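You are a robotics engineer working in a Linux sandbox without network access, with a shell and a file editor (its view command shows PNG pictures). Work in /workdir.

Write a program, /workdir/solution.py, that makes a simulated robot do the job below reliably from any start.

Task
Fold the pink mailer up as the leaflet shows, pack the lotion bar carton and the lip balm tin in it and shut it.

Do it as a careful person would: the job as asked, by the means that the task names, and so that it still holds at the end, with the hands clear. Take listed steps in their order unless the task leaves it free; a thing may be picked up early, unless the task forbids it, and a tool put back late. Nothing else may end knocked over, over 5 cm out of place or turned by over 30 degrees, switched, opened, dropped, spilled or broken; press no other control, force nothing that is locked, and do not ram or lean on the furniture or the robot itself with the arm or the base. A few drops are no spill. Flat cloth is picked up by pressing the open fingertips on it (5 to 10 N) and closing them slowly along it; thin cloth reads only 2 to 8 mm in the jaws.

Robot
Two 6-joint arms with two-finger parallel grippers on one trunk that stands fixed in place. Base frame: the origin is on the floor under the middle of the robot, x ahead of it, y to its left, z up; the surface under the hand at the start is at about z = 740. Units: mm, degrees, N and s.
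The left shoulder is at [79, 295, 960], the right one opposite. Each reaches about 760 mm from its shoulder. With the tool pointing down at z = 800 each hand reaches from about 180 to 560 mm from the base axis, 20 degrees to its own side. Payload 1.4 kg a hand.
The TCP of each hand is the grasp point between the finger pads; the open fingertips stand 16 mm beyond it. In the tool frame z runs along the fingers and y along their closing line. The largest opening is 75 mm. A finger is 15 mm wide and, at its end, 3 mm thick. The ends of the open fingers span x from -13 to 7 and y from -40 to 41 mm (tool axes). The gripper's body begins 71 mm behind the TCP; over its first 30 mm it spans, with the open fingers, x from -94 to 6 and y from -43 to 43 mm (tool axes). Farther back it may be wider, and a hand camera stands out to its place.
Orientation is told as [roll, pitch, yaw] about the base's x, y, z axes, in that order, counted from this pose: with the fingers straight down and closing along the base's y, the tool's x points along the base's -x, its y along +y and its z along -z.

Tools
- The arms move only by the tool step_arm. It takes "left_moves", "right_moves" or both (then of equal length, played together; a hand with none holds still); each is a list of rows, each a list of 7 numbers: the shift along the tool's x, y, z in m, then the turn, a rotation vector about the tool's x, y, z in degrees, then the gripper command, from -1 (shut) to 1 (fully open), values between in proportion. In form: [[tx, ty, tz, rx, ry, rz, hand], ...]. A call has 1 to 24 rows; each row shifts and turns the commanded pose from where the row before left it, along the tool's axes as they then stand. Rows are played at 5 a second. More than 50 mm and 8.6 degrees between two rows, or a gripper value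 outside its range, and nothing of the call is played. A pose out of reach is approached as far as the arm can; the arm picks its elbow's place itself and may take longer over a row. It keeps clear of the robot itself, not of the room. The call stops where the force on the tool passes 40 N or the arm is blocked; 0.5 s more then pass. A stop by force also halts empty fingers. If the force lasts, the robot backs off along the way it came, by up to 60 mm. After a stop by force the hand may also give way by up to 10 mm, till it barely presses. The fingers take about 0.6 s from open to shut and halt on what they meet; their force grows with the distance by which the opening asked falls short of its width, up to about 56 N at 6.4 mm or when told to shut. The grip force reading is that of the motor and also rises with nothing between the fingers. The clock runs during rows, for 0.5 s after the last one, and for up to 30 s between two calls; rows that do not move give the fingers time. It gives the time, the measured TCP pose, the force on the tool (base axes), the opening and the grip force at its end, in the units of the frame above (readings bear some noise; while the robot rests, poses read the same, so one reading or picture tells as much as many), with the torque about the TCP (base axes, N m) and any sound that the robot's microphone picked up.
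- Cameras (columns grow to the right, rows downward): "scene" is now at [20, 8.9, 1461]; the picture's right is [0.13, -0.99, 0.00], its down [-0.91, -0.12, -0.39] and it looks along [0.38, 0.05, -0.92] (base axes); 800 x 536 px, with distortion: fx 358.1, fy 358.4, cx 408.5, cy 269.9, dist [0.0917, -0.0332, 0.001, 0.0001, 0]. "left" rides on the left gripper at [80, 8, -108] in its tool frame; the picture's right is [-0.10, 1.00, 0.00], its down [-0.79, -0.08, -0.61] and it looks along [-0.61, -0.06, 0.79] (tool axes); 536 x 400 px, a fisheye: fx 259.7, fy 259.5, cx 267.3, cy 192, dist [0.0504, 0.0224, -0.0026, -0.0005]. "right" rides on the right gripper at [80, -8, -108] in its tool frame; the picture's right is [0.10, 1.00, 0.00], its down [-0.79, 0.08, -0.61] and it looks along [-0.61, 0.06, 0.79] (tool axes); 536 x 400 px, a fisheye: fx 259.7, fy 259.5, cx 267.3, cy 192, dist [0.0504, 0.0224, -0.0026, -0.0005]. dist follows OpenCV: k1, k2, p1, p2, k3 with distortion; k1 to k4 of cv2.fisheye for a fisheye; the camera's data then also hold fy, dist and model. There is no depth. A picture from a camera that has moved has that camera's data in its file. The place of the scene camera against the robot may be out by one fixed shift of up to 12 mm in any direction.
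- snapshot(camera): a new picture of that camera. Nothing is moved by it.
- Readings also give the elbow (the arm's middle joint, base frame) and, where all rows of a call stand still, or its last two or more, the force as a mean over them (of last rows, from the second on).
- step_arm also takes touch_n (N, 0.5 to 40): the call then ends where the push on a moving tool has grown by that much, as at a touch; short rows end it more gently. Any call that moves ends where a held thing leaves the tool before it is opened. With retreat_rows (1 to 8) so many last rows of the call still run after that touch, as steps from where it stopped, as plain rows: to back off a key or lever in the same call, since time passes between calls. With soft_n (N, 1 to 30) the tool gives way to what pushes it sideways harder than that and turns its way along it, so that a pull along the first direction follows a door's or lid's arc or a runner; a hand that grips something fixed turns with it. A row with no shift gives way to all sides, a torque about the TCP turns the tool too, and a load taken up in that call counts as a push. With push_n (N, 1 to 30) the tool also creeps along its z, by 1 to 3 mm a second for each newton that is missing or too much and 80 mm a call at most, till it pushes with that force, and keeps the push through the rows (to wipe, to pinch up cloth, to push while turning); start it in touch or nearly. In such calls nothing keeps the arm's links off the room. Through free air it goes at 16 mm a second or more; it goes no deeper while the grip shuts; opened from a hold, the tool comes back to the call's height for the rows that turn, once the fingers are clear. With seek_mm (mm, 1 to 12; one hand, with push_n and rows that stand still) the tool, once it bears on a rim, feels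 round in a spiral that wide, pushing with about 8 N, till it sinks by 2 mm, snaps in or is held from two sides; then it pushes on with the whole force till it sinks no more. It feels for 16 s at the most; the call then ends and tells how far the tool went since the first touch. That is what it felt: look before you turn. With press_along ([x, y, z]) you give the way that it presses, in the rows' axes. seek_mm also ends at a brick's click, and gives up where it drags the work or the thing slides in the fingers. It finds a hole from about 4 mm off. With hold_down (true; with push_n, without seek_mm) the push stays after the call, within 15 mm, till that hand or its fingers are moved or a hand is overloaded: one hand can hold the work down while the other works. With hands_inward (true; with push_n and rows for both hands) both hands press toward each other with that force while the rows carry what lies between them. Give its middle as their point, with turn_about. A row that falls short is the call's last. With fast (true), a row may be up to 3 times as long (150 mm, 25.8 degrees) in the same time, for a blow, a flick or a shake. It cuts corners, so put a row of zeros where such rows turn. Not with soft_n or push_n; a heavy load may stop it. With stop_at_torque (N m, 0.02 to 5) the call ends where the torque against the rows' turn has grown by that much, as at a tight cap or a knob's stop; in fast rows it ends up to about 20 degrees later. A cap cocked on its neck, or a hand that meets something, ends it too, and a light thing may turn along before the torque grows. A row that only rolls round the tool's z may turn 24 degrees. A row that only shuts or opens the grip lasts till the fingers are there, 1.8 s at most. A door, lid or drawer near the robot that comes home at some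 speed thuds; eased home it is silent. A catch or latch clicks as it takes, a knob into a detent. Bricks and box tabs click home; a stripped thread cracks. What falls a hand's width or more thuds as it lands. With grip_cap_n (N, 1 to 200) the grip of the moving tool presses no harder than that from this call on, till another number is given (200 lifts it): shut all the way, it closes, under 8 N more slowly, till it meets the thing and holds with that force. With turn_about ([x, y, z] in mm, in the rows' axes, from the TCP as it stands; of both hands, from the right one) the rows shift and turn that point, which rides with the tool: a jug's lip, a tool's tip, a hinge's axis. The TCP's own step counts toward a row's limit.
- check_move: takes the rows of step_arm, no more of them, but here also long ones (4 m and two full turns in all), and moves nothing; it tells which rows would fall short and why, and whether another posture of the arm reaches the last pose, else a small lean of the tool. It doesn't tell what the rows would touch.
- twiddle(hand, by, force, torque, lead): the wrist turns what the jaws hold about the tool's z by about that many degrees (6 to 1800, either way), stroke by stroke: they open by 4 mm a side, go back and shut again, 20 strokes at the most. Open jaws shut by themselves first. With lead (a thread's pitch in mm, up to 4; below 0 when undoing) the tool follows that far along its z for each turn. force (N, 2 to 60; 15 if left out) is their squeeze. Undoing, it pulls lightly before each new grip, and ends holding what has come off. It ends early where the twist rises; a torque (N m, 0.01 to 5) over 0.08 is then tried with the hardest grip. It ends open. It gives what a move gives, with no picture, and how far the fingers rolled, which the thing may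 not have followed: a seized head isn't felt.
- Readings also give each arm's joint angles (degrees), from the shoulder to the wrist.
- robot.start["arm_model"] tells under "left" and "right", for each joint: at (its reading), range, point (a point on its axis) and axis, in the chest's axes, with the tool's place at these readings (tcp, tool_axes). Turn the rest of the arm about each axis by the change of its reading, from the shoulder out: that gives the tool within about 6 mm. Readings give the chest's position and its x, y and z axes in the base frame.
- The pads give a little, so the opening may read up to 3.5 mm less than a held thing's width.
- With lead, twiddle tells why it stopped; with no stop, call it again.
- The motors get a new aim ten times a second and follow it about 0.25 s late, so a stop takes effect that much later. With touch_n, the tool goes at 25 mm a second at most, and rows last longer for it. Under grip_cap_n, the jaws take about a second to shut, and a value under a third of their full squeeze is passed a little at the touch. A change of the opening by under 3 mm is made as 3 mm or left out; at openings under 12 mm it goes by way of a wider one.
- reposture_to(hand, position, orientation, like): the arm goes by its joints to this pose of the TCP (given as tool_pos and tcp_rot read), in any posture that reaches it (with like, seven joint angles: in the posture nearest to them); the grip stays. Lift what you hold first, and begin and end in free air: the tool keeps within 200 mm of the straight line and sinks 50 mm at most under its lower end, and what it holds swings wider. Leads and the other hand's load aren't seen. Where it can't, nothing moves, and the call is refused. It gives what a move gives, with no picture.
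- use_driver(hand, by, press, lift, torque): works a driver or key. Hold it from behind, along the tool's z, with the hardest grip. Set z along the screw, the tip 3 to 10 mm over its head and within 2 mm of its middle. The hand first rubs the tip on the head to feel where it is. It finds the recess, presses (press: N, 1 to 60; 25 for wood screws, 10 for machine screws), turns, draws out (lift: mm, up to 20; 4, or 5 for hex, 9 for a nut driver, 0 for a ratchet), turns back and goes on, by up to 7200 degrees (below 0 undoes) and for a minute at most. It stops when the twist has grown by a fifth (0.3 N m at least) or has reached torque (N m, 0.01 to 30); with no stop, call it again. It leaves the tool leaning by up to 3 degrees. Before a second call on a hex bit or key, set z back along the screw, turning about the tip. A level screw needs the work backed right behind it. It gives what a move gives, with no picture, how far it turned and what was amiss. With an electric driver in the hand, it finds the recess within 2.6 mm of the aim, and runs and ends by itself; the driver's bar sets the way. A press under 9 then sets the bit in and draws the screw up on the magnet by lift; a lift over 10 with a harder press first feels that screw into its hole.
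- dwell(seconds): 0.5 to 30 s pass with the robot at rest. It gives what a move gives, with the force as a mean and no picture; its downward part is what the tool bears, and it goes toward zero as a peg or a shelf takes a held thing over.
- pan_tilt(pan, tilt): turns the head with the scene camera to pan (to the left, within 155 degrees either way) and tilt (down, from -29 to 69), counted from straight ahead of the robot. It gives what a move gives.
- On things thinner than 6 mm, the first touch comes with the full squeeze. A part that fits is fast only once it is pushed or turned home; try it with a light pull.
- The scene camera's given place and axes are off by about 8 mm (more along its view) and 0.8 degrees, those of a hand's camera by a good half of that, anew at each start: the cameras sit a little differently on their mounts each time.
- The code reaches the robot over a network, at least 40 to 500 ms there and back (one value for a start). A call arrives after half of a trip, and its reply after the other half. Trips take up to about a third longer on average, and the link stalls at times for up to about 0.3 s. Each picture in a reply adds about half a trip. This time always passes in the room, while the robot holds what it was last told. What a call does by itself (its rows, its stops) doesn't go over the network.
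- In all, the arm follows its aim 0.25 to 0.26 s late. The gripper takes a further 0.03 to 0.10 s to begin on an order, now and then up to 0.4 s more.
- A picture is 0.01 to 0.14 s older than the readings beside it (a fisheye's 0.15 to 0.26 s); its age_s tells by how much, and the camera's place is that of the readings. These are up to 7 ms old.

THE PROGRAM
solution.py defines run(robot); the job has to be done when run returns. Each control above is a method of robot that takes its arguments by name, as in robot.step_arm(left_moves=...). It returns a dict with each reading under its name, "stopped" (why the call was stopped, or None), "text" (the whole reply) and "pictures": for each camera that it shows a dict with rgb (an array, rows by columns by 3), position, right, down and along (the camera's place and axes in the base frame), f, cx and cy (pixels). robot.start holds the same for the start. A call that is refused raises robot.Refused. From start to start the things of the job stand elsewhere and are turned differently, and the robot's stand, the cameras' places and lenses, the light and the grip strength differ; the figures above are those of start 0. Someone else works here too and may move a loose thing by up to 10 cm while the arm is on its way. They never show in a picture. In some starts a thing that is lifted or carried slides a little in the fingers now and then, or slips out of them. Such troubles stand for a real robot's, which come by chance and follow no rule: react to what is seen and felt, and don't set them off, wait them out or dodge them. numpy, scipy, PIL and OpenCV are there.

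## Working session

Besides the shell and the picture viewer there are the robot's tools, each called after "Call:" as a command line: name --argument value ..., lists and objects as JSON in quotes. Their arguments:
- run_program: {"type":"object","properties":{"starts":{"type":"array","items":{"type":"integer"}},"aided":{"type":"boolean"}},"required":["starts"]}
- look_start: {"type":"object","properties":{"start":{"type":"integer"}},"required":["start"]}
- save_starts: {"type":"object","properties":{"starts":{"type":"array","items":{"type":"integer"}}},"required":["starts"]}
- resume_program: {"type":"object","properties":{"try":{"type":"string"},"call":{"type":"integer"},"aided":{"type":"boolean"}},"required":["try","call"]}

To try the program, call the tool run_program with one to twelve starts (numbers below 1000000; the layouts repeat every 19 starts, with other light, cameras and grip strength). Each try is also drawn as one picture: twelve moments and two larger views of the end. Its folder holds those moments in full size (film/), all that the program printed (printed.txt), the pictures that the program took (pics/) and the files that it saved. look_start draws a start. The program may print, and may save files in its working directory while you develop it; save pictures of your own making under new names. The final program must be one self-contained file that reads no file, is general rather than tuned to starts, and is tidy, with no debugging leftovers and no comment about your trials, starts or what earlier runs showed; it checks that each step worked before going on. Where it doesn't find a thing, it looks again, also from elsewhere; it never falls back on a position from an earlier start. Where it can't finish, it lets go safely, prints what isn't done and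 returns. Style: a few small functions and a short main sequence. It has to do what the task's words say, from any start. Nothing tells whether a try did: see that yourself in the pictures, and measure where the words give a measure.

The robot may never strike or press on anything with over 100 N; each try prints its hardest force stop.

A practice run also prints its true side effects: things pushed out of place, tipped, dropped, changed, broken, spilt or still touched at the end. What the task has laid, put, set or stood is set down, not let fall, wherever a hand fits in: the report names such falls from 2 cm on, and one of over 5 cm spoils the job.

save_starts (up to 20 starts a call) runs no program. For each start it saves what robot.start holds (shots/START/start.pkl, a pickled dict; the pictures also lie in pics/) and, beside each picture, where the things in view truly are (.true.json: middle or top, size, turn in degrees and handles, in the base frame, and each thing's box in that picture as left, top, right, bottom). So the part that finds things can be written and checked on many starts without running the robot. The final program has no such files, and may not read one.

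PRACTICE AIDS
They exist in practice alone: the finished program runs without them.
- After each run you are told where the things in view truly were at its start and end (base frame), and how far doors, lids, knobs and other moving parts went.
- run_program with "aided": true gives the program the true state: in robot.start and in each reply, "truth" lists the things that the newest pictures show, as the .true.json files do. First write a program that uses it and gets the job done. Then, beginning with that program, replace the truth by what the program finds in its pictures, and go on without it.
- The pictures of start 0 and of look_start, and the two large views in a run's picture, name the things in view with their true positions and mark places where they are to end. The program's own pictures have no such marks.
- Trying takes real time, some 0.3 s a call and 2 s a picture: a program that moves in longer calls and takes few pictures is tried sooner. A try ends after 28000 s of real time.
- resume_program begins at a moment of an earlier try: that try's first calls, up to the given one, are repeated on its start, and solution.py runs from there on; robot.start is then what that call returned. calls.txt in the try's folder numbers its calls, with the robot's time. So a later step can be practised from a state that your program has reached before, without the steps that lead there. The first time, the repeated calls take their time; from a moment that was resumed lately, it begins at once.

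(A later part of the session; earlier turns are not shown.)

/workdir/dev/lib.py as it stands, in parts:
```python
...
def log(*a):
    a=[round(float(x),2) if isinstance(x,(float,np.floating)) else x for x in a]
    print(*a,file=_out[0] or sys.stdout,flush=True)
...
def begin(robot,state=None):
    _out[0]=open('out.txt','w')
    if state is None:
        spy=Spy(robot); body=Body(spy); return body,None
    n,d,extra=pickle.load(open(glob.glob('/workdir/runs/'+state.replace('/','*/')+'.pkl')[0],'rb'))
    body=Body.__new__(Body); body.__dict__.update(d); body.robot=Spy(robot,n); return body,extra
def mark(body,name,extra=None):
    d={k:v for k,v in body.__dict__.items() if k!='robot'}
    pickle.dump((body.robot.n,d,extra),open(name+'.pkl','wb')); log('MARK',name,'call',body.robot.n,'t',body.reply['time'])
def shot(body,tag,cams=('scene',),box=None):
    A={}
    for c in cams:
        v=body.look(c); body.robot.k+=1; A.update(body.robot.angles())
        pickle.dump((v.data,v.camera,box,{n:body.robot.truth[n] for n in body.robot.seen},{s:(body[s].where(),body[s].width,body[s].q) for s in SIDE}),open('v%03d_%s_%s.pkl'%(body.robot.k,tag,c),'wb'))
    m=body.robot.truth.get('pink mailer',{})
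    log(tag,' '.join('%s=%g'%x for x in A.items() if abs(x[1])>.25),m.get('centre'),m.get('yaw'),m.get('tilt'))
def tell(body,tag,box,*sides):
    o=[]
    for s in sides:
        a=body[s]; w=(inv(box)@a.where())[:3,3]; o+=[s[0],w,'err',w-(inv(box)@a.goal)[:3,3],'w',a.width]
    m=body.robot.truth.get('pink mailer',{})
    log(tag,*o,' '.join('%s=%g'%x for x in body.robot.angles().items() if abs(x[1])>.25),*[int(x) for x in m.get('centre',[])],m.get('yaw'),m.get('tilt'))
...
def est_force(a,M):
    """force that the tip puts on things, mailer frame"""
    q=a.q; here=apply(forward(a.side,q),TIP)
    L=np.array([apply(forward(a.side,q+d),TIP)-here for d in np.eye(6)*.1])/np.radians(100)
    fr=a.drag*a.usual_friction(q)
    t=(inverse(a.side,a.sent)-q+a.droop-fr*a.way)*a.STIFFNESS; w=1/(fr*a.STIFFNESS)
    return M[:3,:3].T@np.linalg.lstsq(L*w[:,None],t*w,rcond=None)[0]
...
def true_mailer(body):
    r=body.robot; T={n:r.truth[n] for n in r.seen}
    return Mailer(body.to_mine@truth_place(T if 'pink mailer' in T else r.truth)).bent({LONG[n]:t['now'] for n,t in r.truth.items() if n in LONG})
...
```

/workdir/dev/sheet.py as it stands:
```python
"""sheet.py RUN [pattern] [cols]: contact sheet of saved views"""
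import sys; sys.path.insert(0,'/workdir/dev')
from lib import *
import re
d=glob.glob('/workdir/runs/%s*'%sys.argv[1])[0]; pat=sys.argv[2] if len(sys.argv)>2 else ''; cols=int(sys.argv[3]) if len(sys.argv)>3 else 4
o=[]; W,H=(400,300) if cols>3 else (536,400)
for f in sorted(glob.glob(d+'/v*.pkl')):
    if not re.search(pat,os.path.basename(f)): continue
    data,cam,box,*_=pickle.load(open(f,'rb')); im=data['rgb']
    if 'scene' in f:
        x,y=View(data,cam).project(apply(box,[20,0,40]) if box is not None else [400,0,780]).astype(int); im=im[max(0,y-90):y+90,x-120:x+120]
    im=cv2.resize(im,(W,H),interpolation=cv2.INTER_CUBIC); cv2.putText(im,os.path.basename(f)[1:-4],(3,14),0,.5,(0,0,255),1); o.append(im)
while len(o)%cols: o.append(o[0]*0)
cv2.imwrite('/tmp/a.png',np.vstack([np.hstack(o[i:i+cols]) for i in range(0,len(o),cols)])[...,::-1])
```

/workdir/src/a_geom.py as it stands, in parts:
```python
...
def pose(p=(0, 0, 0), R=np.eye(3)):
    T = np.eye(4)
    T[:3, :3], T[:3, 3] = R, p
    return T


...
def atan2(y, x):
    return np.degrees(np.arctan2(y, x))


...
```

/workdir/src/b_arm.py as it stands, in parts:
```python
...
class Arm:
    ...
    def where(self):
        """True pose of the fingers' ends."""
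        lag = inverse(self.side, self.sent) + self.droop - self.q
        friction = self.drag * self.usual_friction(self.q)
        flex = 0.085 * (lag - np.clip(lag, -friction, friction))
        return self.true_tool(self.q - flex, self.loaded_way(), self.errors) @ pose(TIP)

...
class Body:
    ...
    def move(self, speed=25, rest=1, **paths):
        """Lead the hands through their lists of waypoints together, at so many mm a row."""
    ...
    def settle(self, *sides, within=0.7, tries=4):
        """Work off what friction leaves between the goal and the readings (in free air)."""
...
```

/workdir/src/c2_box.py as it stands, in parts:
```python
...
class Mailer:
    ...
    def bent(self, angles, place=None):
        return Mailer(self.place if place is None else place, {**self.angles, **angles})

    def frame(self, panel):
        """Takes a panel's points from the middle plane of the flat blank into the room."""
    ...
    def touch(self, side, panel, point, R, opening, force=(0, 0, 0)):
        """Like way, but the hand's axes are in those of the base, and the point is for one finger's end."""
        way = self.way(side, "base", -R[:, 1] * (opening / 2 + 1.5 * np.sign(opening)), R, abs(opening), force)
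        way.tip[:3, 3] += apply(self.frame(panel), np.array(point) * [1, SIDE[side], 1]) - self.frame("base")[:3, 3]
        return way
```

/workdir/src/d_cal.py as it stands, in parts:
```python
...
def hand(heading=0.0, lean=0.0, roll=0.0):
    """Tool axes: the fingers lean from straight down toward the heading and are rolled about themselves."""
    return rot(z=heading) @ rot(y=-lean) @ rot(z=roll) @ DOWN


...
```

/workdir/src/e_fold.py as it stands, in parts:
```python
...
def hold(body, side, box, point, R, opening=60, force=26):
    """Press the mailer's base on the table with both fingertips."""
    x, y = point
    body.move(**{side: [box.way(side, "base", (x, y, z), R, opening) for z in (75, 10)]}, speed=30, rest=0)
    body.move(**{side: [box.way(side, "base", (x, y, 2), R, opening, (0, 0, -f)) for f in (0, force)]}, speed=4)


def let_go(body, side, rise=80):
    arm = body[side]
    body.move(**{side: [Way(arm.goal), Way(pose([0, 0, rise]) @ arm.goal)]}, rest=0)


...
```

Call:
resume_program --try "041_start3" --call 269 --aided true

```text
start 3: the program crashed; ended at 631 s after 14 calls; force stops 1, the hardest at 92 N; side effects: mailer is still touched; picture: runs/042_start3/film.png
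truly, at the start (base frame, mm): pink mailer middle [383.0, 40.0, 741.0], turned -87.0 degrees; lotion bar carton middle [511.0, 355.0, 749.0], turned -98.0 degrees; pink mailer inside top [387.0, 40.0, 743.0], turned -87.0 degrees; lip balm tin middle [510.0, -287.0, 748.0], turned -111.0 degrees; pink mailer right inner wall middle [392.0, -146.0, 741.0], turned to -0.0 degrees (shut 90.0, open 0.0); pink mailer left inner wall middle [375.0, 225.0, 741.0], turned to -0.0 degrees (shut 90.0, open 0.0); pink mailer right wall top middle [390.0, -113.0, 741.0], turned to -0.0 degrees (shut 90.0, open 0.0); pink mailer left wall top middle [376.0, 192.0, 741.0], turned to -0.0 degrees (shut 90.0, open 0.0); pink mailer right front ear middle [308.0, -72.0, 741.0], turned to -0.0 degrees (shut 90.0, open 0.0); pink mailer right outer wall middle [389.0, -79.0, 741.0], turned to -0.0 degrees (shut 90.0, open 0.0)
truly, at the end (base frame, mm): pink mailer middle [357.0, 53.0, 741.0], turned -92.0 degrees; lotion bar carton middle [511.0, 355.0, 749.0], turned -98.0 degrees; pink mailer inside top [361.0, 53.0, 743.0], turned -92.0 degrees; lip balm tin middle [510.0, -287.0, 748.0], turned -111.0 degrees; pink mailer left inner wall middle [360.0, 134.0, 774.0], turned to 95.7 degrees (shut 90.0, open 0.0); pink mailer left outer wall middle [360.0, 141.0, 772.0], turned to 89.5 degrees (shut 90.0, open 0.0); pink mailer left front ear middle [330.0, 139.0, 772.0], turned to 89.4 degrees (shut 90.0, open 0.0); pink mailer left wall top middle [360.0, 138.0, 803.0], turned to 83.6 degrees (shut 90.0, open 0.0); pink mailer back wall middle [439.0, 50.0, 742.0], turned to 0.7 degrees (shut 90.0, open 0.0); pink mailer left back ear middle [441.0, 158.0, 742.0], turned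 to 1.4 degrees (shut 90.0, open 0.0); pink mailer front wall middle [304.0, 55.0, 772.0], turned to 86.9 degrees (shut 90.0, open 0.0); pink mailer lid middle [520.0, 47.0, 743.0], turned to -0.0 degrees (shut 90.0, open 0.0); pink mailer left lid wing middle [523.0, 147.0, 743.0], turned to 1.1 degrees (shut 90.0, open 0.0); pink mailer right back ear middle [434.0, -57.0, 742.0], turned to 0.4 degrees (shut 90.0, open 0.0); pink mailer right outer wall middle [353.0, -66.0, 742.0], turned to 0.6 degrees (shut 90.0, open 0.0); pink mailer right front ear middle [300.0, -53.0, 770.0], turned to -1.1 degrees (shut 90.0, open 0.0)
truly, parts that move: pink mailer right inner wall turns from 90 (shut) to 0 (open) degrees: -0 at the start, -0 to 0.1 on the way, 0.1 at the end; pink mailer left inner wall turns from 90 (shut) to 0 (open) degrees: -0 at the start, -0 to 110.8 on the way, 95.7 at the end; pink mailer right wall top turns from 90 (shut) to 0 (open) degrees: -0 at the start, -0 to 0.1 on the way, 0.1 at the end; pink mailer left wall top turns from 90 (shut) to 0 (open) degrees: -0 at the start, -0 to 83.6 on the way, 83.6 at the end; pink mailer right front ear turns from 90 (shut) to 0 (open) degrees: -0 at the start, -1.2 to -0 on the way, -1.1 at the end; pink mailer right outer wall turns from 90 (shut) to 0 (open) degrees: -0 at the start, -0 to 0.6 on the way, 0.6 at the end; pink mailer left outer wall turns from 90 (shut) to 0 (open) degrees: 89.6 at the start, 89.5 to 89.9 on the way, 89.5 at the end; pink mailer left front ear turns from 90 (shut) to 0 (open) degrees: 89.4 at the start, 89.4 to 89.5 on the way, 89.4 at the end
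Traceback (most recent call last):
  File "solution.py", line 12, in run
    body.move(left=Way(a.goal,13),rest=3); T('13')
    ~~~~~~~~~^^^^^^^^^^^^^^^^^^^^^^^^^^^^
  File "/workdir/src/b_arm.py", line 157, in move
    self.play(aims + aims[-1:] * rest)
    ~~~~~~~~~^^^^^^^^^^^^^^^^^^^^^^^^^
  File "/workdir/src/b_arm.py", line 140, in play
    raise Failed("a move ended early: %s" % stop)
lib.Failed: a move ended early: stopped in row 2 (right hand): the force on the tool passed its limit at 92 N (the readings are from after the stop); the commanded pose is now the measured one
```

```bash
cd /workdir; cut -c1-200 $(ls -d runs/* | tail -1)/out.txt
```

```text
two F=82.1 Lfe=89.5 Lbe=0.5 Lo=89.9 Lt=70.3 Li=109.8 Lw=0.4 Rfe=-1.2 Rbe=0.5 [361.0, 49.0, 743.0] -93.0 0
pinch g21.8 l [-0.8 89.1 22. ] err [-2.1  6.6 -1.5] w 8.8 F=82.1 Lfe=89.5 Lbe=0.5 Lo=89.9 Lt=70.4 Li=109.7 Lw=0.4 Rfe=-1.2 Rbe=0.5 360 52 742 -92.0 0
press 0 r [42.7 85.9 68.3] err [-1.3  0.9  4.4] w 0.0 F=82.1 Lfe=89.5 Lbe=0.5 Lo=89.9 Lt=70.4 Li=109.7 Lw=0.4 Rfe=-1.2 Rbe=0.5 360 52 742 -92.0 0
press 4 r [42.2 85.4 66.6] err [-1.8  0.4  2.7] w 0.0 F=82.1 B=0.4 Lfe=89.5 Lbe=0.5 Lo=89.9 Lt=70.8 Li=109.4 Lw=0.4 Rfe=-1.2 Rbe=0.5 359 52 742 -92.0 0
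press 8 r [41.5 84.7 66. ] err [-2.5 -0.3  2.1] w 0.0 F=82 B=0.4 Lfe=89.5 Lbe=0.5 Lo=89.9 Lt=70.9 Li=109.3 Lw=0.4 Rfe=-1.2 Rbe=0.5 359 52 742 -92.0 0
press 12 r [40.4 84.3 65.9] err [-3.6 -0.7  2. ] w 0.0 F=82 B=0.4 Lfe=89.5 Lbe=0.5 Lo=89.9 Lt=70.9 Li=109.2 Lw=0.4 Rfe=-1.2 Rbe=0.5 359 52 742 -92.0 0
press 18 r [39.  84.8 65.4] err [-5.  -0.2  1.5] w 0.0 F=82 B=0.4 Lfe=89.5 Lbe=0.5 Lo=89.8 Lt=72.2 Li=108 Lw=0.4 Rfe=-1.2 Rbe=0.5 359 52 742 -92.0 0
press 25 r [37.6 84.9 65.1] err [-6.4 -0.1  1.2] w 0.0 F=82.1 B=0.4 Lfe=89.4 Lbe=0.5 Lo=89.8 Lt=77.7 Li=102.6 Lw=0.4 Rfe=-1.2 Rbe=0.5 359 52 742 -92.0 0
press F=82.1 B=0.4 Lfe=89.4 Lbe=0.5 Lo=89.8 Lt=78 Li=102.3 Lw=0.4 Rfe=-1.2 Rbe=0.5 [359.0, 52.0, 742.0] -92.0 0
  TEXT heard: click
  STOP stopped in row 2 (right hand): the force on the tool passed its limit at 92 N (the readings are from after the stop); the commanded pose is now the measured one
```

```bash
cd /workdir; cat > solution.py <<'E'
import sys; sys.path.insert(0,'/workdir/dev')
from lib import *
def run(robot):
    body,M=begin(robot,'041/open'); a=body['left']
    body.move(right=Way(pose([0,-150,30])@body['right'].goal,75))
    shot(body,'two',('right',)); box=true_mailer(body); R=hand(0,47)
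    def T(t): tell(body,t+' g%s'%body.reply['left_gripper_force'],box.place,'left'); log('       lean',atan2(a.where()[0,2],-a.where()[2,2]),body.reply['left_contact_force'])
    def W(z,w,f=0,x=24): return box.way('left','base',(x,85,z),R,w,(0,0,-f))
    body.move(left=[W(28,40),W(22,30)],speed=6); body.settle('left'); T('lean'); shot(body,'lean',('left',),box.place); mark(body,'lean')
    for k in ((20,16),(20,12),(20,9.5),(16,9.5),(12,9.5),(9,9.5),(9,9.5,3),(9,9.5,6),(9,9.5,9),(9,9.5,12),(9,9.5,15)):
        body.move(left=W(*k),speed=3,rest=3); T(str(k))
        if body.sounds: break
    shot(body,'press',('left','scene'),box.place)
    body.move(left=[W(12,9.5),W(14,40)],rest=3); T('open')
    shot(body,'open',('left','right'),box.place); mark(body,'open')
E
```

```text
(no output)
```

Call:
resume_program --try "041_start3" --call 279 --aided true

```text
start 3: the program ran to its end; ended at 660 s after 24 calls; force stops 0; side effects: none; picture: runs/043_start3/film.png
truly, at the start (base frame, mm): pink mailer middle [383.0, 40.0, 741.0], turned -87.0 degrees; lotion bar carton middle [511.0, 355.0, 749.0], turned -98.0 degrees; pink mailer inside top [387.0, 40.0, 743.0], turned -87.0 degrees; lip balm tin middle [510.0, -287.0, 748.0], turned -111.0 degrees; pink mailer right inner wall middle [392.0, -146.0, 741.0], turned to -0.0 degrees (shut 90.0, open 0.0); pink mailer left inner wall middle [375.0, 225.0, 741.0], turned to -0.0 degrees (shut 90.0, open 0.0); pink mailer right wall top middle [390.0, -113.0, 741.0], turned to -0.0 degrees (shut 90.0, open 0.0); pink mailer left wall top middle [376.0, 192.0, 741.0], turned to -0.0 degrees (shut 90.0, open 0.0); pink mailer right front ear middle [308.0, -72.0, 741.0], turned to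 -0.0 degrees (shut 90.0, open 0.0); pink mailer right outer wall middle [389.0, -79.0, 741.0], turned to -0.0 degrees (shut 90.0, open 0.0)
truly, at the end (base frame, mm): pink mailer middle [380.0, 52.0, 742.0], turned -95.0 degrees; lotion bar carton middle [511.0, 355.0, 749.0], turned -98.0 degrees; pink mailer inside top [384.0, 51.0, 743.0], turned -95.0 degrees; lip balm tin middle [510.0, -287.0, 748.0], turned -111.0 degrees; pink mailer left outer wall middle [388.0, 140.0, 772.0], turned to 89.5 degrees (shut 90.0, open 0.0); pink mailer left inner wall middle [387.0, 133.0, 774.0], turned to 101.3 degrees (shut 90.0, open 0.0); pink mailer left front ear middle [354.0, 139.0, 774.0], turned to 89.4 degrees (shut 90.0, open 0.0); pink mailer left wall top middle [387.0, 137.0, 803.0], turned to 77.9 degrees (shut 90.0, open 0.0); pink mailer left back ear middle [470.0, 152.0, 742.0], turned to 1.4 degrees (shut 90.0, open 0.0); pink mailer front wall middle [325.0, 56.0, 771.0], turned to 81.8 degrees (shut 90.0, open 0.0); pink mailer back wall middle [462.0, 44.0, 742.0], turned to 0.0 degrees (shut 90.0, open 0.0); pink mailer right wall top middle [367.0, -101.0, 742.0], turned to 0.1 degrees (shut 90.0, open 0.0); pink mailer right inner wall middle [364.0, -134.0, 742.0], turned to 0.0 degrees (shut 90.0, open 0.0); pink mailer right back ear middle [451.0, -62.0, 742.0], turned to 0.4 degrees (shut 90.0, open 0.0); pink mailer right outer wall middle [370.0, -67.0, 742.0], turned to -0.0 degrees (shut 90.0, open 0.0); pink mailer left lid wing middle [551.0, 136.0, 742.0], turned to 1.4 degrees (shut 90.0, open 0.0)
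truly, parts that move: pink mailer right inner wall turns from 90 (shut) to 0 (open) degrees: -0 at the start, -0 to 0.1 on the way, 0 at the end; pink mailer left inner wall turns from 90 (shut) to 0 (open) degrees: -0 at the start, -0 to 110.7 on the way, 101.3 at the end; pink mailer right wall top turns from 90 (shut) to 0 (open) degrees: -0 at the start, -0 to 0.1 on the way, 0.1 at the end; pink mailer left wall top turns from 90 (shut) to 0 (open) degrees: -0 at the start, -0 to 78.5 on the way, 77.9 at the end; pink mailer right front ear turns from 90 (shut) to 0 (open) degrees: -0 at the start, -1.2 to -0 on the way, -1.2 at the end; pink mailer right outer wall turns from 90 (shut) to 0 (open) degrees: -0 at the start, -0.2 to 0.2 on the way, -0 at the end; pink mailer left outer wall turns from 90 (shut) to 0 (open) degrees: 89.9 at the start, 87.7 to 89.9 on the way, 89.5 at the end; pink mailer left front ear turns from 90 (shut) to 0 (open) degrees: 89.5 at the start, 88.9 to 89.5 on the way, 89.4 at the end
```

```bash
cd /workdir; cut -c1-200 $(ls -d runs/* | tail -1)/out.txt; python dev/sheet.py 043 '' 3
```

```text
two F=82 Lfe=88.9 Lbe=0.5 Lo=87.7 Lt=66.9 Li=81.5 Lw=0.4 Rbe=0.5 [358.0, 57.0, 742.0] -94.0 0
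lean g0.8 l [23.3 85.1 23.8] err [-0.7  0.1  0.3] w 29.4 F=81.8 Lfe=89.1 Lbe=0.5 Lo=88.4 Lt=69.6 Li=87.6 Lw=0.4 Rbe=0.5 375 63 742 -97.0 0
       lean 47.03 [-0.9, 0.6, 1.5]
lean F=81.8 Lfe=89.1 Lbe=0.5 Lo=88.4 Lt=69.6 Li=87.6 Lw=0.4 Rbe=0.5 [375.0, 63.0, 742.0] -97.0 0
MARK lean call 287 t 638.8
(20, 16) g1.3 l [24.6 84.3 24.1] err [ 0.6 -0.7  2.6] w 13.9 F=81.8 Lfe=89.3 Lbe=0.5 Lo=89.4 Lt=71.8 Li=102.2 Lw=0.4 Rfe=-1.2 Rbe=0.5 377 54 742 -95.0 0
       lean 47.07 [-0.8, 0.9, 1.5]
(20, 12) g0.0 l [24.7 84.2 24. ] err [ 0.7 -0.8  2.5] w 13.0 F=81.7 Lfe=89.4 Lbe=0.5 Lo=89.7 Lt=72.2 Li=106.8 Lw=0.4 Rfe=-1.2 Rbe=0.5 377 52 742 -95.0 0
       lean 47.07 [-0.7, 0.4, 2.2]
(20, 9.5) g21.2 l [25.1 84.3 24.1] err [ 1.1 -0.7  2.6] w 8.8 F=81.6 Lfe=89.5 Lbe=1.2 Lo=89.9 Lt=69.4 Li=110.7 Lw=0.8 Rfe=-1.2 Rbe=0.5 378 51 743 -95.0 1
       lean 47.07 [-0.7, 0.4, 1.2]
(16, 9.5) g4.5 l [28.4 82.5 23.7] err [ 4.4 -2.5  6.2] w 9.3 F=81.6 Lfe=89.5 Lbe=1.2 Lo=89.9 Lt=71.1 Li=109 Lw=0.9 Rfe=-1.2 Rbe=0.4 381 49 743 -95.0 1
       lean 48.0 [-2.2, 0.0, 4.7]
(12, 9.5) g4.6 l [31.5 80.8 23.2] err [ 7.5 -4.2  9.7] w 9.3 F=81.6 Lfe=89.4 Lbe=1.4 Lo=89.8 Lt=73.1 Li=107.1 Lw=1.1 Rfe=-1.2 Rbe=0.4 384 47 743 -95.0 1
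       lean 48.83 [-3.3, 0.8, 6.0]
(9, 9.5) g4.9 l [33.8 79.7 22.6] err [ 9.8 -5.3 12.1] w 9.3 F=81.6 Lfe=89.4 Lbe=1.5 Lo=89.7 Lt=74.3 Li=105.9 Lw=1.3 Rfe=-1.2 Rbe=0.4 386 46 744 -94.0 2
       lean 49.48 [-2.7, 0.7, 4.7]
(9, 9.5, 3) g6.1 l [34.6 80.1 22.1] err [10.6 -4.9 11.6] w 9.4 F=81.6 Lfe=89.4 Lbe=1.6 Lo=89.7 Lt=75.6 Li=104.6 Lw=1.3 Rfe=-1.2 Rbe=0.4 386 46 744 -94.0 2
       lean 49.59 [-3.1, -0.5, 7.7]
(9, 9.5, 6) g5.8 l [34.7 79.7 20.7] err [10.7 -5.3 10.2] w 9.4 F=81.6 Lfe=89.4 Lbe=1.6 Lo=89.7 Lt=77.1 Li=103.1 Lw=1.4 Rfe=-1.2 Rbe=0.4 386 46 744 -94.0 2
       lean 49.63 [-0.4, 0.2, 7.6]
(9, 9.5, 9) g5.8 l [34.2 80.  18.7] err [10.2 -5.   8.2] w 9.4 F=81.7 Lfe=89.4 Lbe=1.6 Lo=89.6 Lt=77.8 Li=102.5 Lw=1.4 Rfe=-1.2 Rbe=0.4 386 46 744 -94.0 2
       lean 49.46 [1.0, -0.6, 7.7]
(9, 9.5, 12) g4.9 l [30.6 81.1 14.6] err [ 6.6 -3.9  4.1] w 9.3 F=81.7 Lfe=89.4 Lbe=1.4 Lo=89.6 Lt=78.4 Li=101.9 Lw=1.4 Rfe=-1.2 Rbe=0.4 384 48 744 -95.0 1
       lean 48.41 [0.3, -0.3, 14.4]
(9, 9.5, 15) g5.0 l [31.3 81.  15. ] err [ 7.3 -4.   4.5] w 9.3 F=81.7 Lfe=89.4 Lbe=1.4 Lo=89.6 Lt=78.5 Li=101.8 Lw=1.4 Rfe=-1.2 Rbe=0.4 384 48 743 -95.0 1
       lean 48.47 [-0.8, -2.1, 16.9]
press F=81.7 Lfe=89.4 Lbe=1.4 Lo=89.6 Lt=78.5 Li=101.8 Lw=1.4 Rfe=-1.2 Rbe=0.4 [384.0, 48.0, 743.0] -95.0 1
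open g0.1 l [26.1 83.3 16.3] err [ 2.1 -1.7  0.8] w 39.7 F=81.8 Lfe=89.4 Lbe=1.4 Lo=89.5 Lt=77.9 Li=101.3 Lw=1.4 Rbe=0.4 380 52 742 -95.0 0
       lean 47.03 [0.8, -0.4, -1.8]
open F=81.8 Lfe=89.4 Lbe=1.4 Lo=89.5 Lt=77.9 Li=101.3 Lw=1.4 Rbe=0.4 [380.0, 52.0, 742.0] -95.0 0
MARK open call 303 t 659.5
```

View /tmp/a.png

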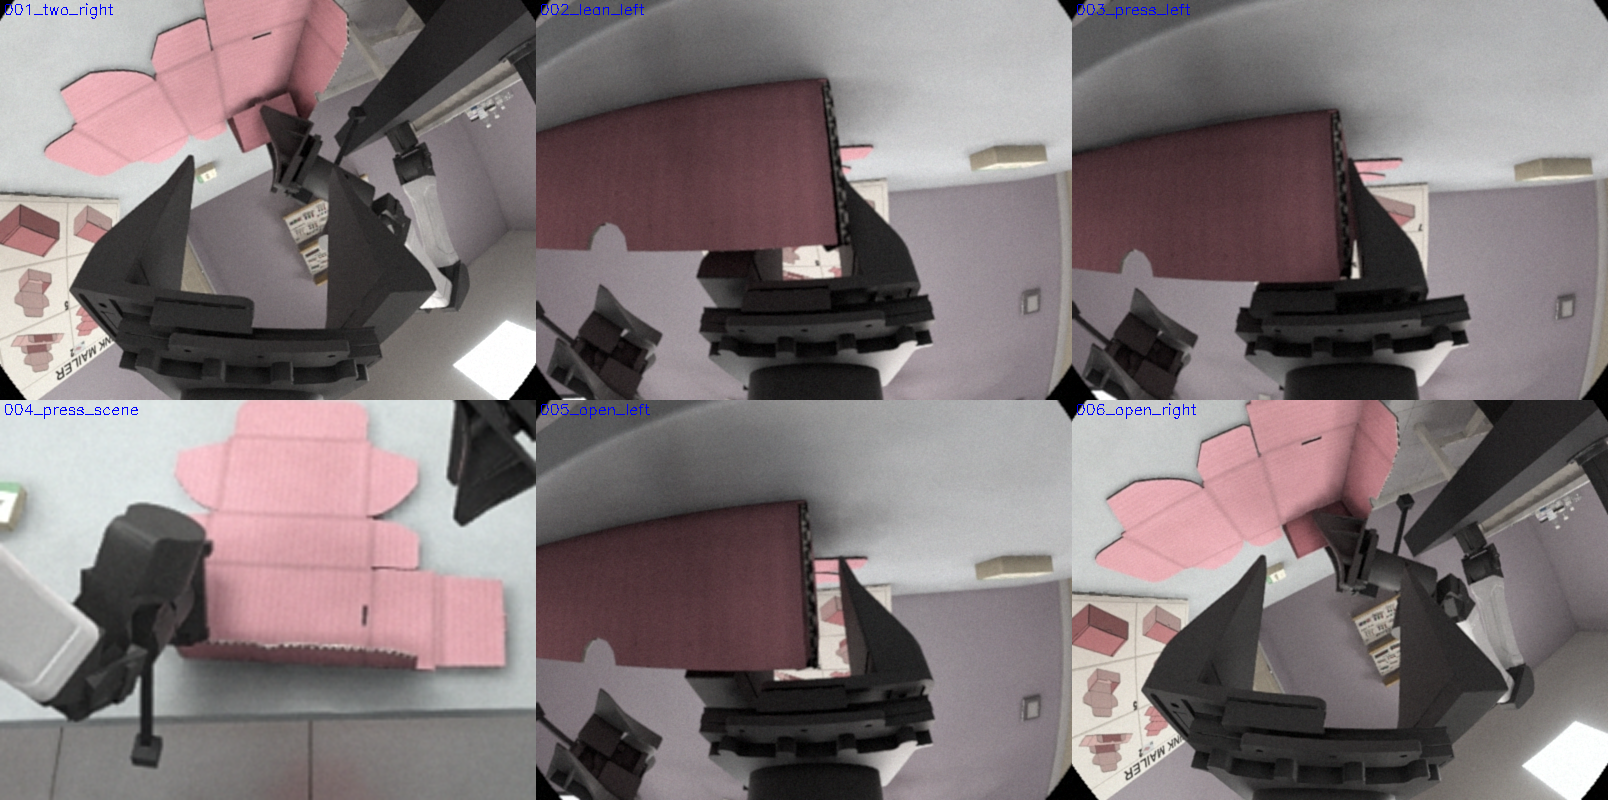

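```bash
cd /workdir; cat > solution.py <<'E'
import sys; sys.path.insert(0,'/workdir/dev')
from lib import *
def run(robot):
    body,M=begin(robot,'043/open'); a=body['left']
    shot(body,'two',('right',)); box=true_mailer(body); R=hand(0,47)
    def T(t): tell(body,t+' %s'%body.reply['left_contact_force'],box.place,'left')
    def W(z,w,f=0,x=26): return box.way('left','base',(x,85,z),R,w,(0,0,-f))
    body.move(left=[W(16,18)],speed=6)
    for f in (4,8,11,14,16,18,20,22,24,26,28,30):
        body.move(left=W(11,18,f),speed=3,rest=1); T(str(f))
        if body.sounds: break
    body.move(left=[W(12,18),W(16,40)],rest=3); T('open')
    shot(body,'open',('right',),box.place); mark(body,'open')
E
```

```text
(no output)
```

Call:
resume_program --try "043_start3" --call 303 --aided true

```text
start 3: the program ran to its end; ended at 667 s after 6 calls; force stops 0; side effects: none; picture: runs/044_start3/film.png
truly, at the start (base frame, mm): pink mailer middle [383.0, 40.0, 741.0], turned -87.0 degrees; lotion bar carton middle [511.0, 355.0, 749.0], turned -98.0 degrees; pink mailer inside top [387.0, 40.0, 743.0], turned -87.0 degrees; lip balm tin middle [510.0, -287.0, 748.0], turned -111.0 degrees; pink mailer right inner wall middle [392.0, -146.0, 741.0], turned to -0.0 degrees (shut 90.0, open 0.0); pink mailer left inner wall middle [375.0, 225.0, 741.0], turned to -0.0 degrees (shut 90.0, open 0.0); pink mailer right wall top middle [390.0, -113.0, 741.0], turned to -0.0 degrees (shut 90.0, open 0.0); pink mailer left wall top middle [376.0, 192.0, 741.0], turned to -0.0 degrees (shut 90.0, open 0.0); pink mailer right front ear middle [308.0, -72.0, 741.0], turned to -0.0 degrees (shut 90.0, open 0.0); pink mailer right outer wall middle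 [389.0, -79.0, 741.0], turned to -0.0 degrees (shut 90.0, open 0.0)
truly, at the end (base frame, mm): pink mailer middle [380.0, 52.0, 742.0], turned -95.0 degrees; lotion bar carton middle [511.0, 355.0, 749.0], turned -98.0 degrees; pink mailer inside top [384.0, 51.0, 743.0], turned -95.0 degrees; lip balm tin middle [510.0, -287.0, 748.0], turned -111.0 degrees; pink mailer left outer wall middle [388.0, 140.0, 772.0], turned to 89.5 degrees (shut 90.0, open 0.0); pink mailer left inner wall middle [387.0, 133.0, 774.0], turned to 95.4 degrees (shut 90.0, open 0.0); pink mailer left wall top middle [388.0, 137.0, 803.0], turned to 83.9 degrees (shut 90.0, open 0.0); pink mailer left front ear middle [358.0, 139.0, 772.0], turned to 89.4 degrees (shut 90.0, open 0.0); pink mailer left back ear middle [470.0, 152.0, 742.0], turned to 1.4 degrees (shut 90.0, open 0.0); pink mailer front wall middle [328.0, 56.0, 772.0], turned to 87.5 degrees (shut 90.0, open 0.0); pink mailer back wall middle [462.0, 44.0, 742.0], turned to -0.0 degrees (shut 90.0, open 0.0); pink mailer left lid wing middle [551.0, 136.0, 742.0], turned to 1.4 degrees (shut 90.0, open 0.0); pink mailer right wall top middle [367.0, -101.0, 742.0], turned to 0.1 degrees (shut 90.0, open 0.0); pink mailer right inner wall middle [364.0, -133.0, 742.0], turned to 0.0 degrees (shut 90.0, open 0.0); pink mailer right back ear middle [451.0, -63.0, 742.0], turned to 0.4 degrees (shut 90.0, open 0.0); pink mailer right outer wall middle [370.0, -67.0, 742.0], turned to -0.0 degrees (shut 90.0, open 0.0)
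truly, parts that move: pink mailer right inner wall turns from 90 (shut) to 0 (open) degrees: -0 at the start, -0 to 0.1 on the way, 0 at the end; pink mailer left inner wall turns from 90 (shut) to 0 (open) degrees: -0 at the start, -0 to 110.7 on the way, 95.4 at the end; pink mailer right wall top turns from 90 (shut) to 0 (open) degrees: -0 at the start, -0 to 0.1 on the way, 0.1 at the end; pink mailer left wall top turns from 90 (shut) to 0 (open) degrees: -0 at the start, -0 to 83.9 on the way, 83.9 at the end; pink mailer right front ear turns from 90 (shut) to 0 (open) degrees: -0 at the start, -1.2 to -0 on the way, -1.2 at the end; pink mailer right outer wall turns from 90 (shut) to 0 (open) degrees: -0 at the start, -0.2 to 0.2 on the way, -0 at the end; pink mailer left outer wall turns from 90 (shut) to 0 (open) degrees: 87.7 at the start, 87.7 to 89.9 on the way, 89.5 at the end; pink mailer left front ear turns from 90 (shut) to 0 (open) degrees: 89 at the start, 88.9 to 89.8 on the way, 89.4 at the end
```

```bash
cd /workdir; cut -c1-200 $(ls -d runs/* | tail -1)/out.txt
```

```text
two F=81.8 Lfe=89.4 Lbe=1.4 Lo=89.5 Lt=77.9 Li=101.3 Lw=1.4 Rbe=0.4 [380.0, 52.0, 742.0] -95.0 0
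4 [-3.7, 1.3, 10.5] l [26.1 91.4 14.9] err [0.1 6.4 2.4] w 17.8 F=81.9 Lfe=89.5 Lbe=1.4 Lo=89.5 Lt=80.1 Li=99.1 Lw=1.4 Rbe=0.4 380 52 741 -95.0 0
  TEXT heard: click
8 [-3.3, 0.4, 14.4] l [26.7 90.5 15.1] err [0.7 5.5 2.6] w 17.8 F=82.2 Lfe=89.8 Lbe=1.4 Lo=89.6 Lt=82.7 Li=96.6 Lw=1.4 Rbe=0.4 380 52 741 -95.0 0
open [-0.9, -0.3, -2.8] l [25.7 90.9 15.4] err [-0.3  5.9 -2.1] w 39.8 F=87.5 Lfe=89.4 Lbe=1.4 Lo=89.5 Lt=83.9 Li=95.4 Lw=1.4 Rbe=0.4 380 52 742 -95.0 0
open F=87.5 Lfe=89.4 Lbe=1.4 Lo=89.5 Lt=83.9 Li=95.4 Lw=1.4 Rbe=0.4 [380.0, 52.0, 742.0] -95.0 0
MARK open call 309 t 666.4
```

```bash
cd /workdir; cat runs/027_start3/solution.py; cut -c1-150 runs/027_start3/out.txt | head -30; cat runs/028_start3/solution.py; cut -c1-130 runs/028_start3/out.txt | head; cat runs/021_start3/solution.py; cut -c1-150 runs/021_start3/out.txt | head -30; head -3 runs/028_start3/calls.txt | cut -c1-200
```

```text
import sys; sys.path.insert(0,'/workdir/dev')
from lib import *
def run(robot):
    body,M=begin(robot,'026/held'); a=body['left']
    w=60
    def mk(x):
        def W(y,z,fwd,tilt,f=0,yaw=0):
            R=rot(z=yaw)@rot(x=-tilt)@hand(0,fwd,0)
            return Way(M@pose(np.array([x,y,z])-R[:,1]*(w/2+1.5),R),w,(0,0,-f))
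        return W
    W=mk(28); e=215.5
    for t0,f0,f1,over,yaw in ((10,-8,38,28,-22),(10,-8,38,34,-30)):
        log('--- side',t0,f0,f1,over,yaw)
        body.move(left=[W(e+10,40,f0,t0,0,yaw),W(e+9,10,f0,t0,0,yaw)]); body.settle('left')
        body.move(left=[W(e+9,1,f0,t0,0,yaw),W(e+9,1,f0,t0,5,yaw)],speed=3)
        z=1+(a.where()-a.goal)[2,3]; y=e+3-over
        body.move(left=[W(e+9,z,f0,t0,0,yaw),W(y,z,f0,t0,0,yaw)],speed=3); tell(body,'in',M,'left')
        body.move(left=[W(y,z+20,f0,t0,0,yaw)],speed=3); tell(body,'up',M,'left')
        body.move(left=[W(y,z+20,f1,t0,0,yaw)],speed=6); tell(body,'roll',M,'left')
        body.move(left=[W(y,z+20,f1,35,0,10)],speed=6); tell(body,'tilt',M,'left')
        body.move(left=[W(e-12,z+12,f1,55,0,10)],speed=6); tell(body,'tilt',M,'left')
        body.move(left=[W(e+10,z+8,f1,45)],speed=6); tell(body,'out',M)
    for x,e,f0,L,H in ((172,130.5,25,((10,26),(20,26),(10,34),(20,34),(12,44)),(20,30,40,50,65)),(28,215.5,15,((12,30),),(30,45,60,75))):
      W=mk(x)
      body.move(left=[W(220,70,f0,0)])
      for t0,over in L:
        log('--- flick',x,t0,over)
        body.move(left=[W(e+10,40,f0,t0),W(e+8,10,f0,t0)]); body.settle('left')
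        body.move(left=[W(e+8,2,f0,t0),W(e+8,2,f0,t0,5)],speed=3)
        z=2+(a.where()-a.goal)[2,3]; y=e+1.5-over
        body.move(left=[W(e+8,z,f0,t0),W(y,z,f0,t0)],speed=3); tell(body,'in',M,'left')
        for h in H:
            body.move(left=[W(y-(h*h/200 if x<100 else h*h/600),z+h,f0,t0)],speed=3); tell(body,'up%d'%h,M,'left')
            if (inv(M)@a.where())[1,3]-(inv(M)@a.goal)[1,3]<8: break
        body.move(left=[W(e+15,z+h,f0,t0)],speed=10); tell(body,'out',M)
--- side 10 -8 38 28 -22
in l [ 16.2 190.    7.3] err [-0.2 28.3  0.1] w 59.5 Lo=0.3 383 40 741 -87.0 0
up l [ 16.5 188.2  26.5] err [ 0.1 26.5 -0.7] w 59.5 Lo=3 Lt=6.1 Li=5.8 383 40 741 -87.0 0
roll l [ 18.3 186.5  21. ] err [ 1.9 24.8 -6.2] w 59.4 Lo=3.3 Lt=6.2 Li=5.9 383 40 741 -87.0 0
tilt l [ 33.4 188.8  31.3] err [ 0.9 23.7 -8.5] w 59.4 Lo=2.9 Lt=5.8 Li=5.5 383 39 741 -87.0 0
tilt l [ 32.6 191.9  35.6] err [ 1.4  6.2 -3.9] w 59.0 Lo=5.4 Lt=2.7 Li=2.6 383 39 741 -87.0 0
out Lt=1 Li=1.1 383 39 741 -87.0 0
--- side 10 -8 38 34 -30
in l [ 12.4 192.3   8.5] err [-0.1 34.6  1.2] w 59.7 Lt=0.7 Li=1 383 39 741 -87.0 0
up l [ 12.9 189.6  28. ] err [ 0.4 32.   0.6] w 59.5 Lo=1.3 Lt=8.6 Li=8.4 383 39 741 -87.0 0
roll l [ 11.  158.3  25.2] err [-1.5  0.7 -2.1] w 59.0  383 39 741 -87.0 0
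tilt l [ 33.1 160.   39.7] err [ 0.7  1.  -0.2] w 59.0  383 39 741 -87.0 0
tilt l [ 31.2 188.   37.9] err [ 0.   2.3 -1.8] w 59.0  383 39 741 -87.0 0
out  383 39 741 -87.0 0
--- flick 172 10 26
in l [173.5  98.9   7.4] err [ 1.5 24.  -0.8] w 59.4  383 39 741 -87.0 0
up20 l [173.5  98.8  19. ] err [ 1.5 24.5 -9.2] w 59.4 B=1.9 lid=0.4 Lw=6.8 383 39 741 -87.0 0
up30 l [172.6  98.2  28. ] err [  0.6  24.7 -10.2] w 59.4 B=3.8 lid=1.5 Lw=11.4 383 39 741 -87.0 0
up40 l [171.3  75.4  45.8] err [-0.7  3.1 -2.4] w 59.0 Lw=0.5 383 39 741 -87.0 0
out Lw=0.5 383 39 741 -87.0 0
--- flick 172 20 26
in l [173.5 100.4  12.9] err [ 1.5 24.  -0.4] w 59.4 Lw=0.3 383 39 741 -87.0 0
up20 l [173.6 100.1  22.8] err [  1.6  24.3 -10.6] w 59.4 B=1.4 Lw=6.7 383 39 741 -87.0 0
up30 l [172.7  99.2  31.6] err [  0.7  24.3 -11.8] w 59.4 B=3.2 lid=1.1 Lw=11.3 383 39 741 -87.0 0
up40 l [168.9  75.8  49.3] err [-3.1  2.  -4.1] w 59.0  383 39 741 -87.0 0
out  383 39 741 -87.0 0
--- flick 172 10 34
in l [173.6  98.    6.6] err [ 1.6 31.  -1.6] w 59.4  383 39 741 -87.0 0
up20 l [173.9  97.1  18.8] err [ 1.9 30.8 -9.4] w 59.4 B=1.3 Lw=9.2 383 39 741 -87.0 0
up30 l [173.5  96.6  25.9] err [  1.5  31.1 -12.3] w 59.4 B=2.6 lid=0.9 Lw=13.2 383 39 741 -87.0 0
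import sys; sys.path.insert(0,'/workdir/dev')
from lib import *
def run(robot):
    body,M=begin(robot,'022/b'); a=body['left']
    link(body,pickle.load(open('/workdir/runs/006_start3/cal.pkl','rb'))[2],3)
    let_go(body,'right'); body.move(left=Way(pose([-35,20,70])@a.goal))
    shot(body,'s'); box=true_mailer(body)
    hold(body,'right',box,(15,30),hand(-90,30),50)
    box=true_mailer(body); mark(body,'held')
    P='left front ear'
    H=lambda t,l:rot(y=t)@hand(-90,l)
    T=[(0,5,(-68,125,-3),H(-30,35),0),(35,5,(-68,125,-3),H(-25,40),0),(60,3,(-70,123,-5),H(-15,42),0),(100,3,(-74,121,-6),H(0,42),0),(160,5,(-74,121,-6),H(12,40),0)]
    body.move(left=[box.touch('left',P,(-140,130,-14),T[0][3],0),box.touch('left',P,(-70,125,-8),T[0][3],0)],speed=15)
    body.settle('left')
    sweep(body,'left',box,P,T)
    b=box.bent({P:80})
    body.move(left=[box.bent({P:e}).touch('left',P,(-74,121,-6),H(0,42),0) for e in (140,120,100,80)]+[b.touch('left',P,(-140,121,-20),H(0,42),0)],speed=12)
    shot(body,'ear',('left','scene'),box.place); mark(body,'ear')
    # side flap
    box=true_mailer(body); w=60; R=lambda t,f=20:rot(x=-t)@hand(0,f)
    W=lambda y,z,t=12,f=0:box.touch('left','base',(25,y,z),R(t),w,(0,0,-f))
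    body.move(left=[W(226,60),W(224,8)]); body.settle('left')
    body.move(left=[W(224,0),W(224,0,f=5)],speed=3); z=(a.where()-a.goal)[2,3]-1.5
    body.move(left=[W(224,z),W(187,z),W(183,z+30),W(172,z+55)],speed=3); tell(body,'flick',box.place,'left')
    body.move(left=[W(205,z+55),W(230,25),W(228,z+1,60)],speed=10); tell(body,'out',box.place,'left')
    body.move(left=[W(200,z+1,60),W(160,z+6,62)],speed=5); tell(body,'under',box.place,'left')
    P='left outer'
    T=[(3,7,(25,158,0),R(62),w),(30,7,(25,152,-3),R(42),w),(55,4,(25,146,-3),R(30),w),(88,4,(25,144,-3),R(10),w)]
    sweep(body,'left',box,P,T)
    shot(body,'up',('left','scene'),box.place); mark(body,'up')
s F=78.4 Lfe=1.5 Rfe=-1.2 [376.0, 43.0, 741.0] -94.0 0
MARK held call 145 t 404.9
  sweep 15 5 f 0.0 l [-65.2 128.2 -10.2] err [ 2.4  3.6 -5.8] w 0.0 F=78.4 Lfe=7.9 Rfe=-1.2 376 43 741 -94.0 0
  sweep 20 13 f 1.2 l [-65.7 127.2  -9.2] err [ 1.9  2.7 -4.8] w 0.0 F=78.4 Lfe=15.7 Rfe=-1.2 376 43 741 -94.0 0
  sweep 28 33 f 2.1 l [-68.9 129.7  -1.2] err [-1.2  5.4  3.1] w 0.0 F=78.9 Lfe=35.7 Rfe=-1.2 376 43 741 -94.0 0
  sweep 48 52 f 1.5 l [-70.2 130.7  -2.3] err [-1.3  7.9  2.7] w 0.0 F=78.9 Lfe=57.2 Rfe=-1.2 376 43 741 -94.0 0
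  sweep 67 66 f 1.0 l [-70.7 127.9  -6.4] err [ 0.   6.6 -0.6] w 0.0 F=78.7 Lfe=71 Rfe=-1.2 376 43 741 -94.0 0
  sweep 81 77 f 1.1 l [-72.5 123.9  -8.2] err [-0.2  3.4 -2.4] w 0.0 F=78.6 Lfe=82.6 Rfe=-1.2 376 43 741 -94.0 0
  sweep 92 89 f 1.6 l [-73.6 120.6  -7.7] err [-0.1  0.7 -1.9] w 0.0 F=77.6 Lfe=94.1 Rfe=-1.2 376 43 741 -94.0 0
  sweep 104 104 f 2.0 l [-75.  119.9  -5.6] err [-0.7  0.3 -0. ] w 0.0 F=74.3 Lfe=107.6 Rfe=-1.2 376 43 741 -94.0 0
import sys; sys.path.insert(0,'/workdir/dev')
from lib import *
def run(robot):
    body,M=begin(robot,'013/held'); a=body['left']
    R=hand(90,42,0); R2=hand(100,35,0)
    body.move(right=[Way(M@pose([30,-75,4],R)),Way(M@pose([30,-75,30],R)),Way(M@pose([5,-25,30],R2)),Way(M@pose([5,-25,5],R2)),Way(M@pose([5,-25,5],R2),0,(0,0,-24))],speed=8)
    mark(body,'held',M)
    def W(x,z,t=25,f=(0,0,0),w=40): return Way(M@low([x,55,z],rot(y=-t)@hand(-90,35,0),w),w,M[:3,:3]@f)
    def T(tag): tell(body,tag,M,'left'); log('      F',est_force(a,M))
    body.move(left=[W(-125,50),W(-125,8)]); body.settle('left')
    body.move(left=[W(-125,-12),W(-108,-12)],speed=4)
    def A(b,r,ft,fr,t=25,d=12):
        e=np.array([-cos(b),0,sin(b)]); n=np.array([sin(b),0,cos(b)])
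        p=np.array([-51.6,0,1.5])+r*e-1.5*n+d*np.array([sin(t),0,-cos(t)])-1.5*np.array([cos(t),0,sin(t)])
        return W(p[0],p[2],t,ft*n-fr*e)
    ft=0
    for b in (0,5,10,15,20,25,30,40,50,60):
        for k in range(2):
            body.move(left=A(b,60.4,ft,max(0,3.5-b/10)),speed=3)
            ft=min(9,ft+0.15*(M[:3,:3].T@(a.goal-a.where())[:3,3])@[sin(b),0,cos(b)])
        T('%d ft %.1f'%(b,ft))
    if body.robot.truth['F']['now']<30: return
    shot(body,'s',('left','right','scene'),M)
    body.move(left=[A(50,60.4,0,0),A(20,60.4,0,0)],speed=4); T('back')
    body.move(left=[A(40,48,0,0,25,0),A(60,48,ft,0,20,0)],speed=4); T(60)
    for b in (80,90,90,110,130):
        body.move(left=[A(x,48,ft,0,max(1,100-x),0) for x in range(70,b+1,10)],speed=5,rest=3); T('fold%d'%b)
        body.move(left=[A(x,48,0,0,min(25,max(1,100-x)),0) for x in range(b,39,-10)],speed=8); T('  free')
        body.take(body.robot.dwell(seconds=5)); tell(body,'  5 s',M)
    body.take(body.robot.dwell(seconds=25)); tell(body,'  30 s',M)
    shot(body,'end',('left','right','scene'),M)
    mark(body,'a',M)
MARK held call 58 t 105.6
0 ft -0.3 l [-88.9  53.1  -1.6] err [-0.1 -1.9  0.9] w 39.4  367 40 741 -87.0 0
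      F [ 4.1 -0.7 -2.3]
5 ft -0.2 l [-88.9  53.4   2.6] err [-0.2 -1.6 -0.2] w 39.4 F=4.3 367 40 741 -87.0 0
      F [ 2.9  0.2 -0.9]
10 ft 0.4 l [-89.1  54.8   6.2] err [-1.  -0.2 -1.9] w 39.2 F=6.8 367 40 741 -87.0 0
      F [1.5 1.1 2. ]
15 ft 1.7 l [-89.8  55.3   9.8] err [-2.7  0.3 -3.4] w 39.4 F=8.6 367 40 741 -87.0 0
      F [0.9 2.1 4.7]
20 ft 3.2 l [-89.3  55.8  14.5] err [-3.6  0.8 -3.9] w 39.4 F=11.7 367 40 741 -87.0 0
      F [1.  2.2 6.5]
25 ft 4.9 l [-87.9  55.4  19.2] err [-4.1  0.4 -4. ] w 39.4 F=15.9 367 40 741 -87.0 0
      F [1.7 1.9 6.9]
30 ft 6.4 l [-85.5  54.8  25.5] err [-4.  -0.2 -2.5] w 39.5 F=22 367 40 741 -87.0 0
      F [3.7 0.4 5. ]
40 ft 7.8 l [-79.8  55.1  35.2] err [-4.1  0.1 -1.5] w 39.7 F=31.9 367 40 741 -88.0 0
      F [ 6.3 -1.1  2.9]
50 ft 1.9 l [-53.   50.5  55.4] err [15.4 -4.5 11. ] w 39.4 F=65.2 368 40 741 -88.0 0
      F [ 2.3 -1.1  0.9]
60 ft 1.5 l [-59.3  50.8  51.3] err [ 0.6 -4.2  0.6] w 39.2 F=58.9 368 40 741 -88.0 0
      F [0.6 1.5 2.4]
s F=58.9 [368.0, 40.0, 741.0] -88.0 0
back l [-83.6  54.6  18.6] err [ 2.1 -0.4  0.2] w 39.0 F=33.1 368 40 741 -88.0 0
      F [-1.2  0.6  1.7]
60 l [-62.   54.6  46.4] err [-3.8 -0.4 -2.7] w 39.2 F=55.8 368 40 741 -88.0 0
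      F [1.  1.4 2.8]
fold80 l [-48.1  55.6  51.7] err [-5.4  0.6 -3.6] w 39.2 F=70.1 368 40 741 -88.0 0
      F [1.8 0.5 1. ]
  free l [-73.7  57.7  36.8] err [-2.5  2.7 -2.8] w 39.0 F=40.4 368 40 741 -88.0 0
      F [ 0.6 -1.  -0.4]
1 1.1 s reposture_to
2 2.1 s reposture_to
3 3.3 s pan_tilt
```

```bash
cd /workdir; cat > solution.py <<'E'
import sys; sys.path.insert(0,'/workdir/dev')
from lib import *
def run(robot):
    body,M=begin(robot,'028/held'); a=body['left']
    box=true_mailer(body); let_go(body,'right',30)
    hold(body,'right',box,(55,55),hand(-90,40),50)
    box=true_mailer(body); mark(body,'held')
    P='front'
    H=lambda t,l:rot(y=t)@hand(-90,l)
    def W(e,f=0,z=-3):
        b=box.bent({P:e}); w=b.touch('left',P,(-100,45,z),H(-25,35),0); w.force=b.frame(P)[:3,2]*f; return w
    body.move(left=[box.touch('left',P,(-140,45,-20),H(-25,35),0),W(75,0,-6)],speed=15)
    for e,f in ((135,9),(145,11),(152,14),(158,18),(162,24)):
        body.move(left=[W(90,3),W(105,5),W(120,7),W(135,8),W(e,f)],speed=5,rest=3); tell(body,'fold %d %d'%(e,f),box.bent({P:e}).frame(P),'left'); log('     ',est_force(a,box.bent({P:e}).frame(P)))
        body.move(left=[W(135,2),W(115),W(95),W(72)],speed=7); tell(body,'  free',box.place)
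    shot(body,'end',('left','scene'),box.place); mark(body,'end')
E
```

```text
(no output)
```

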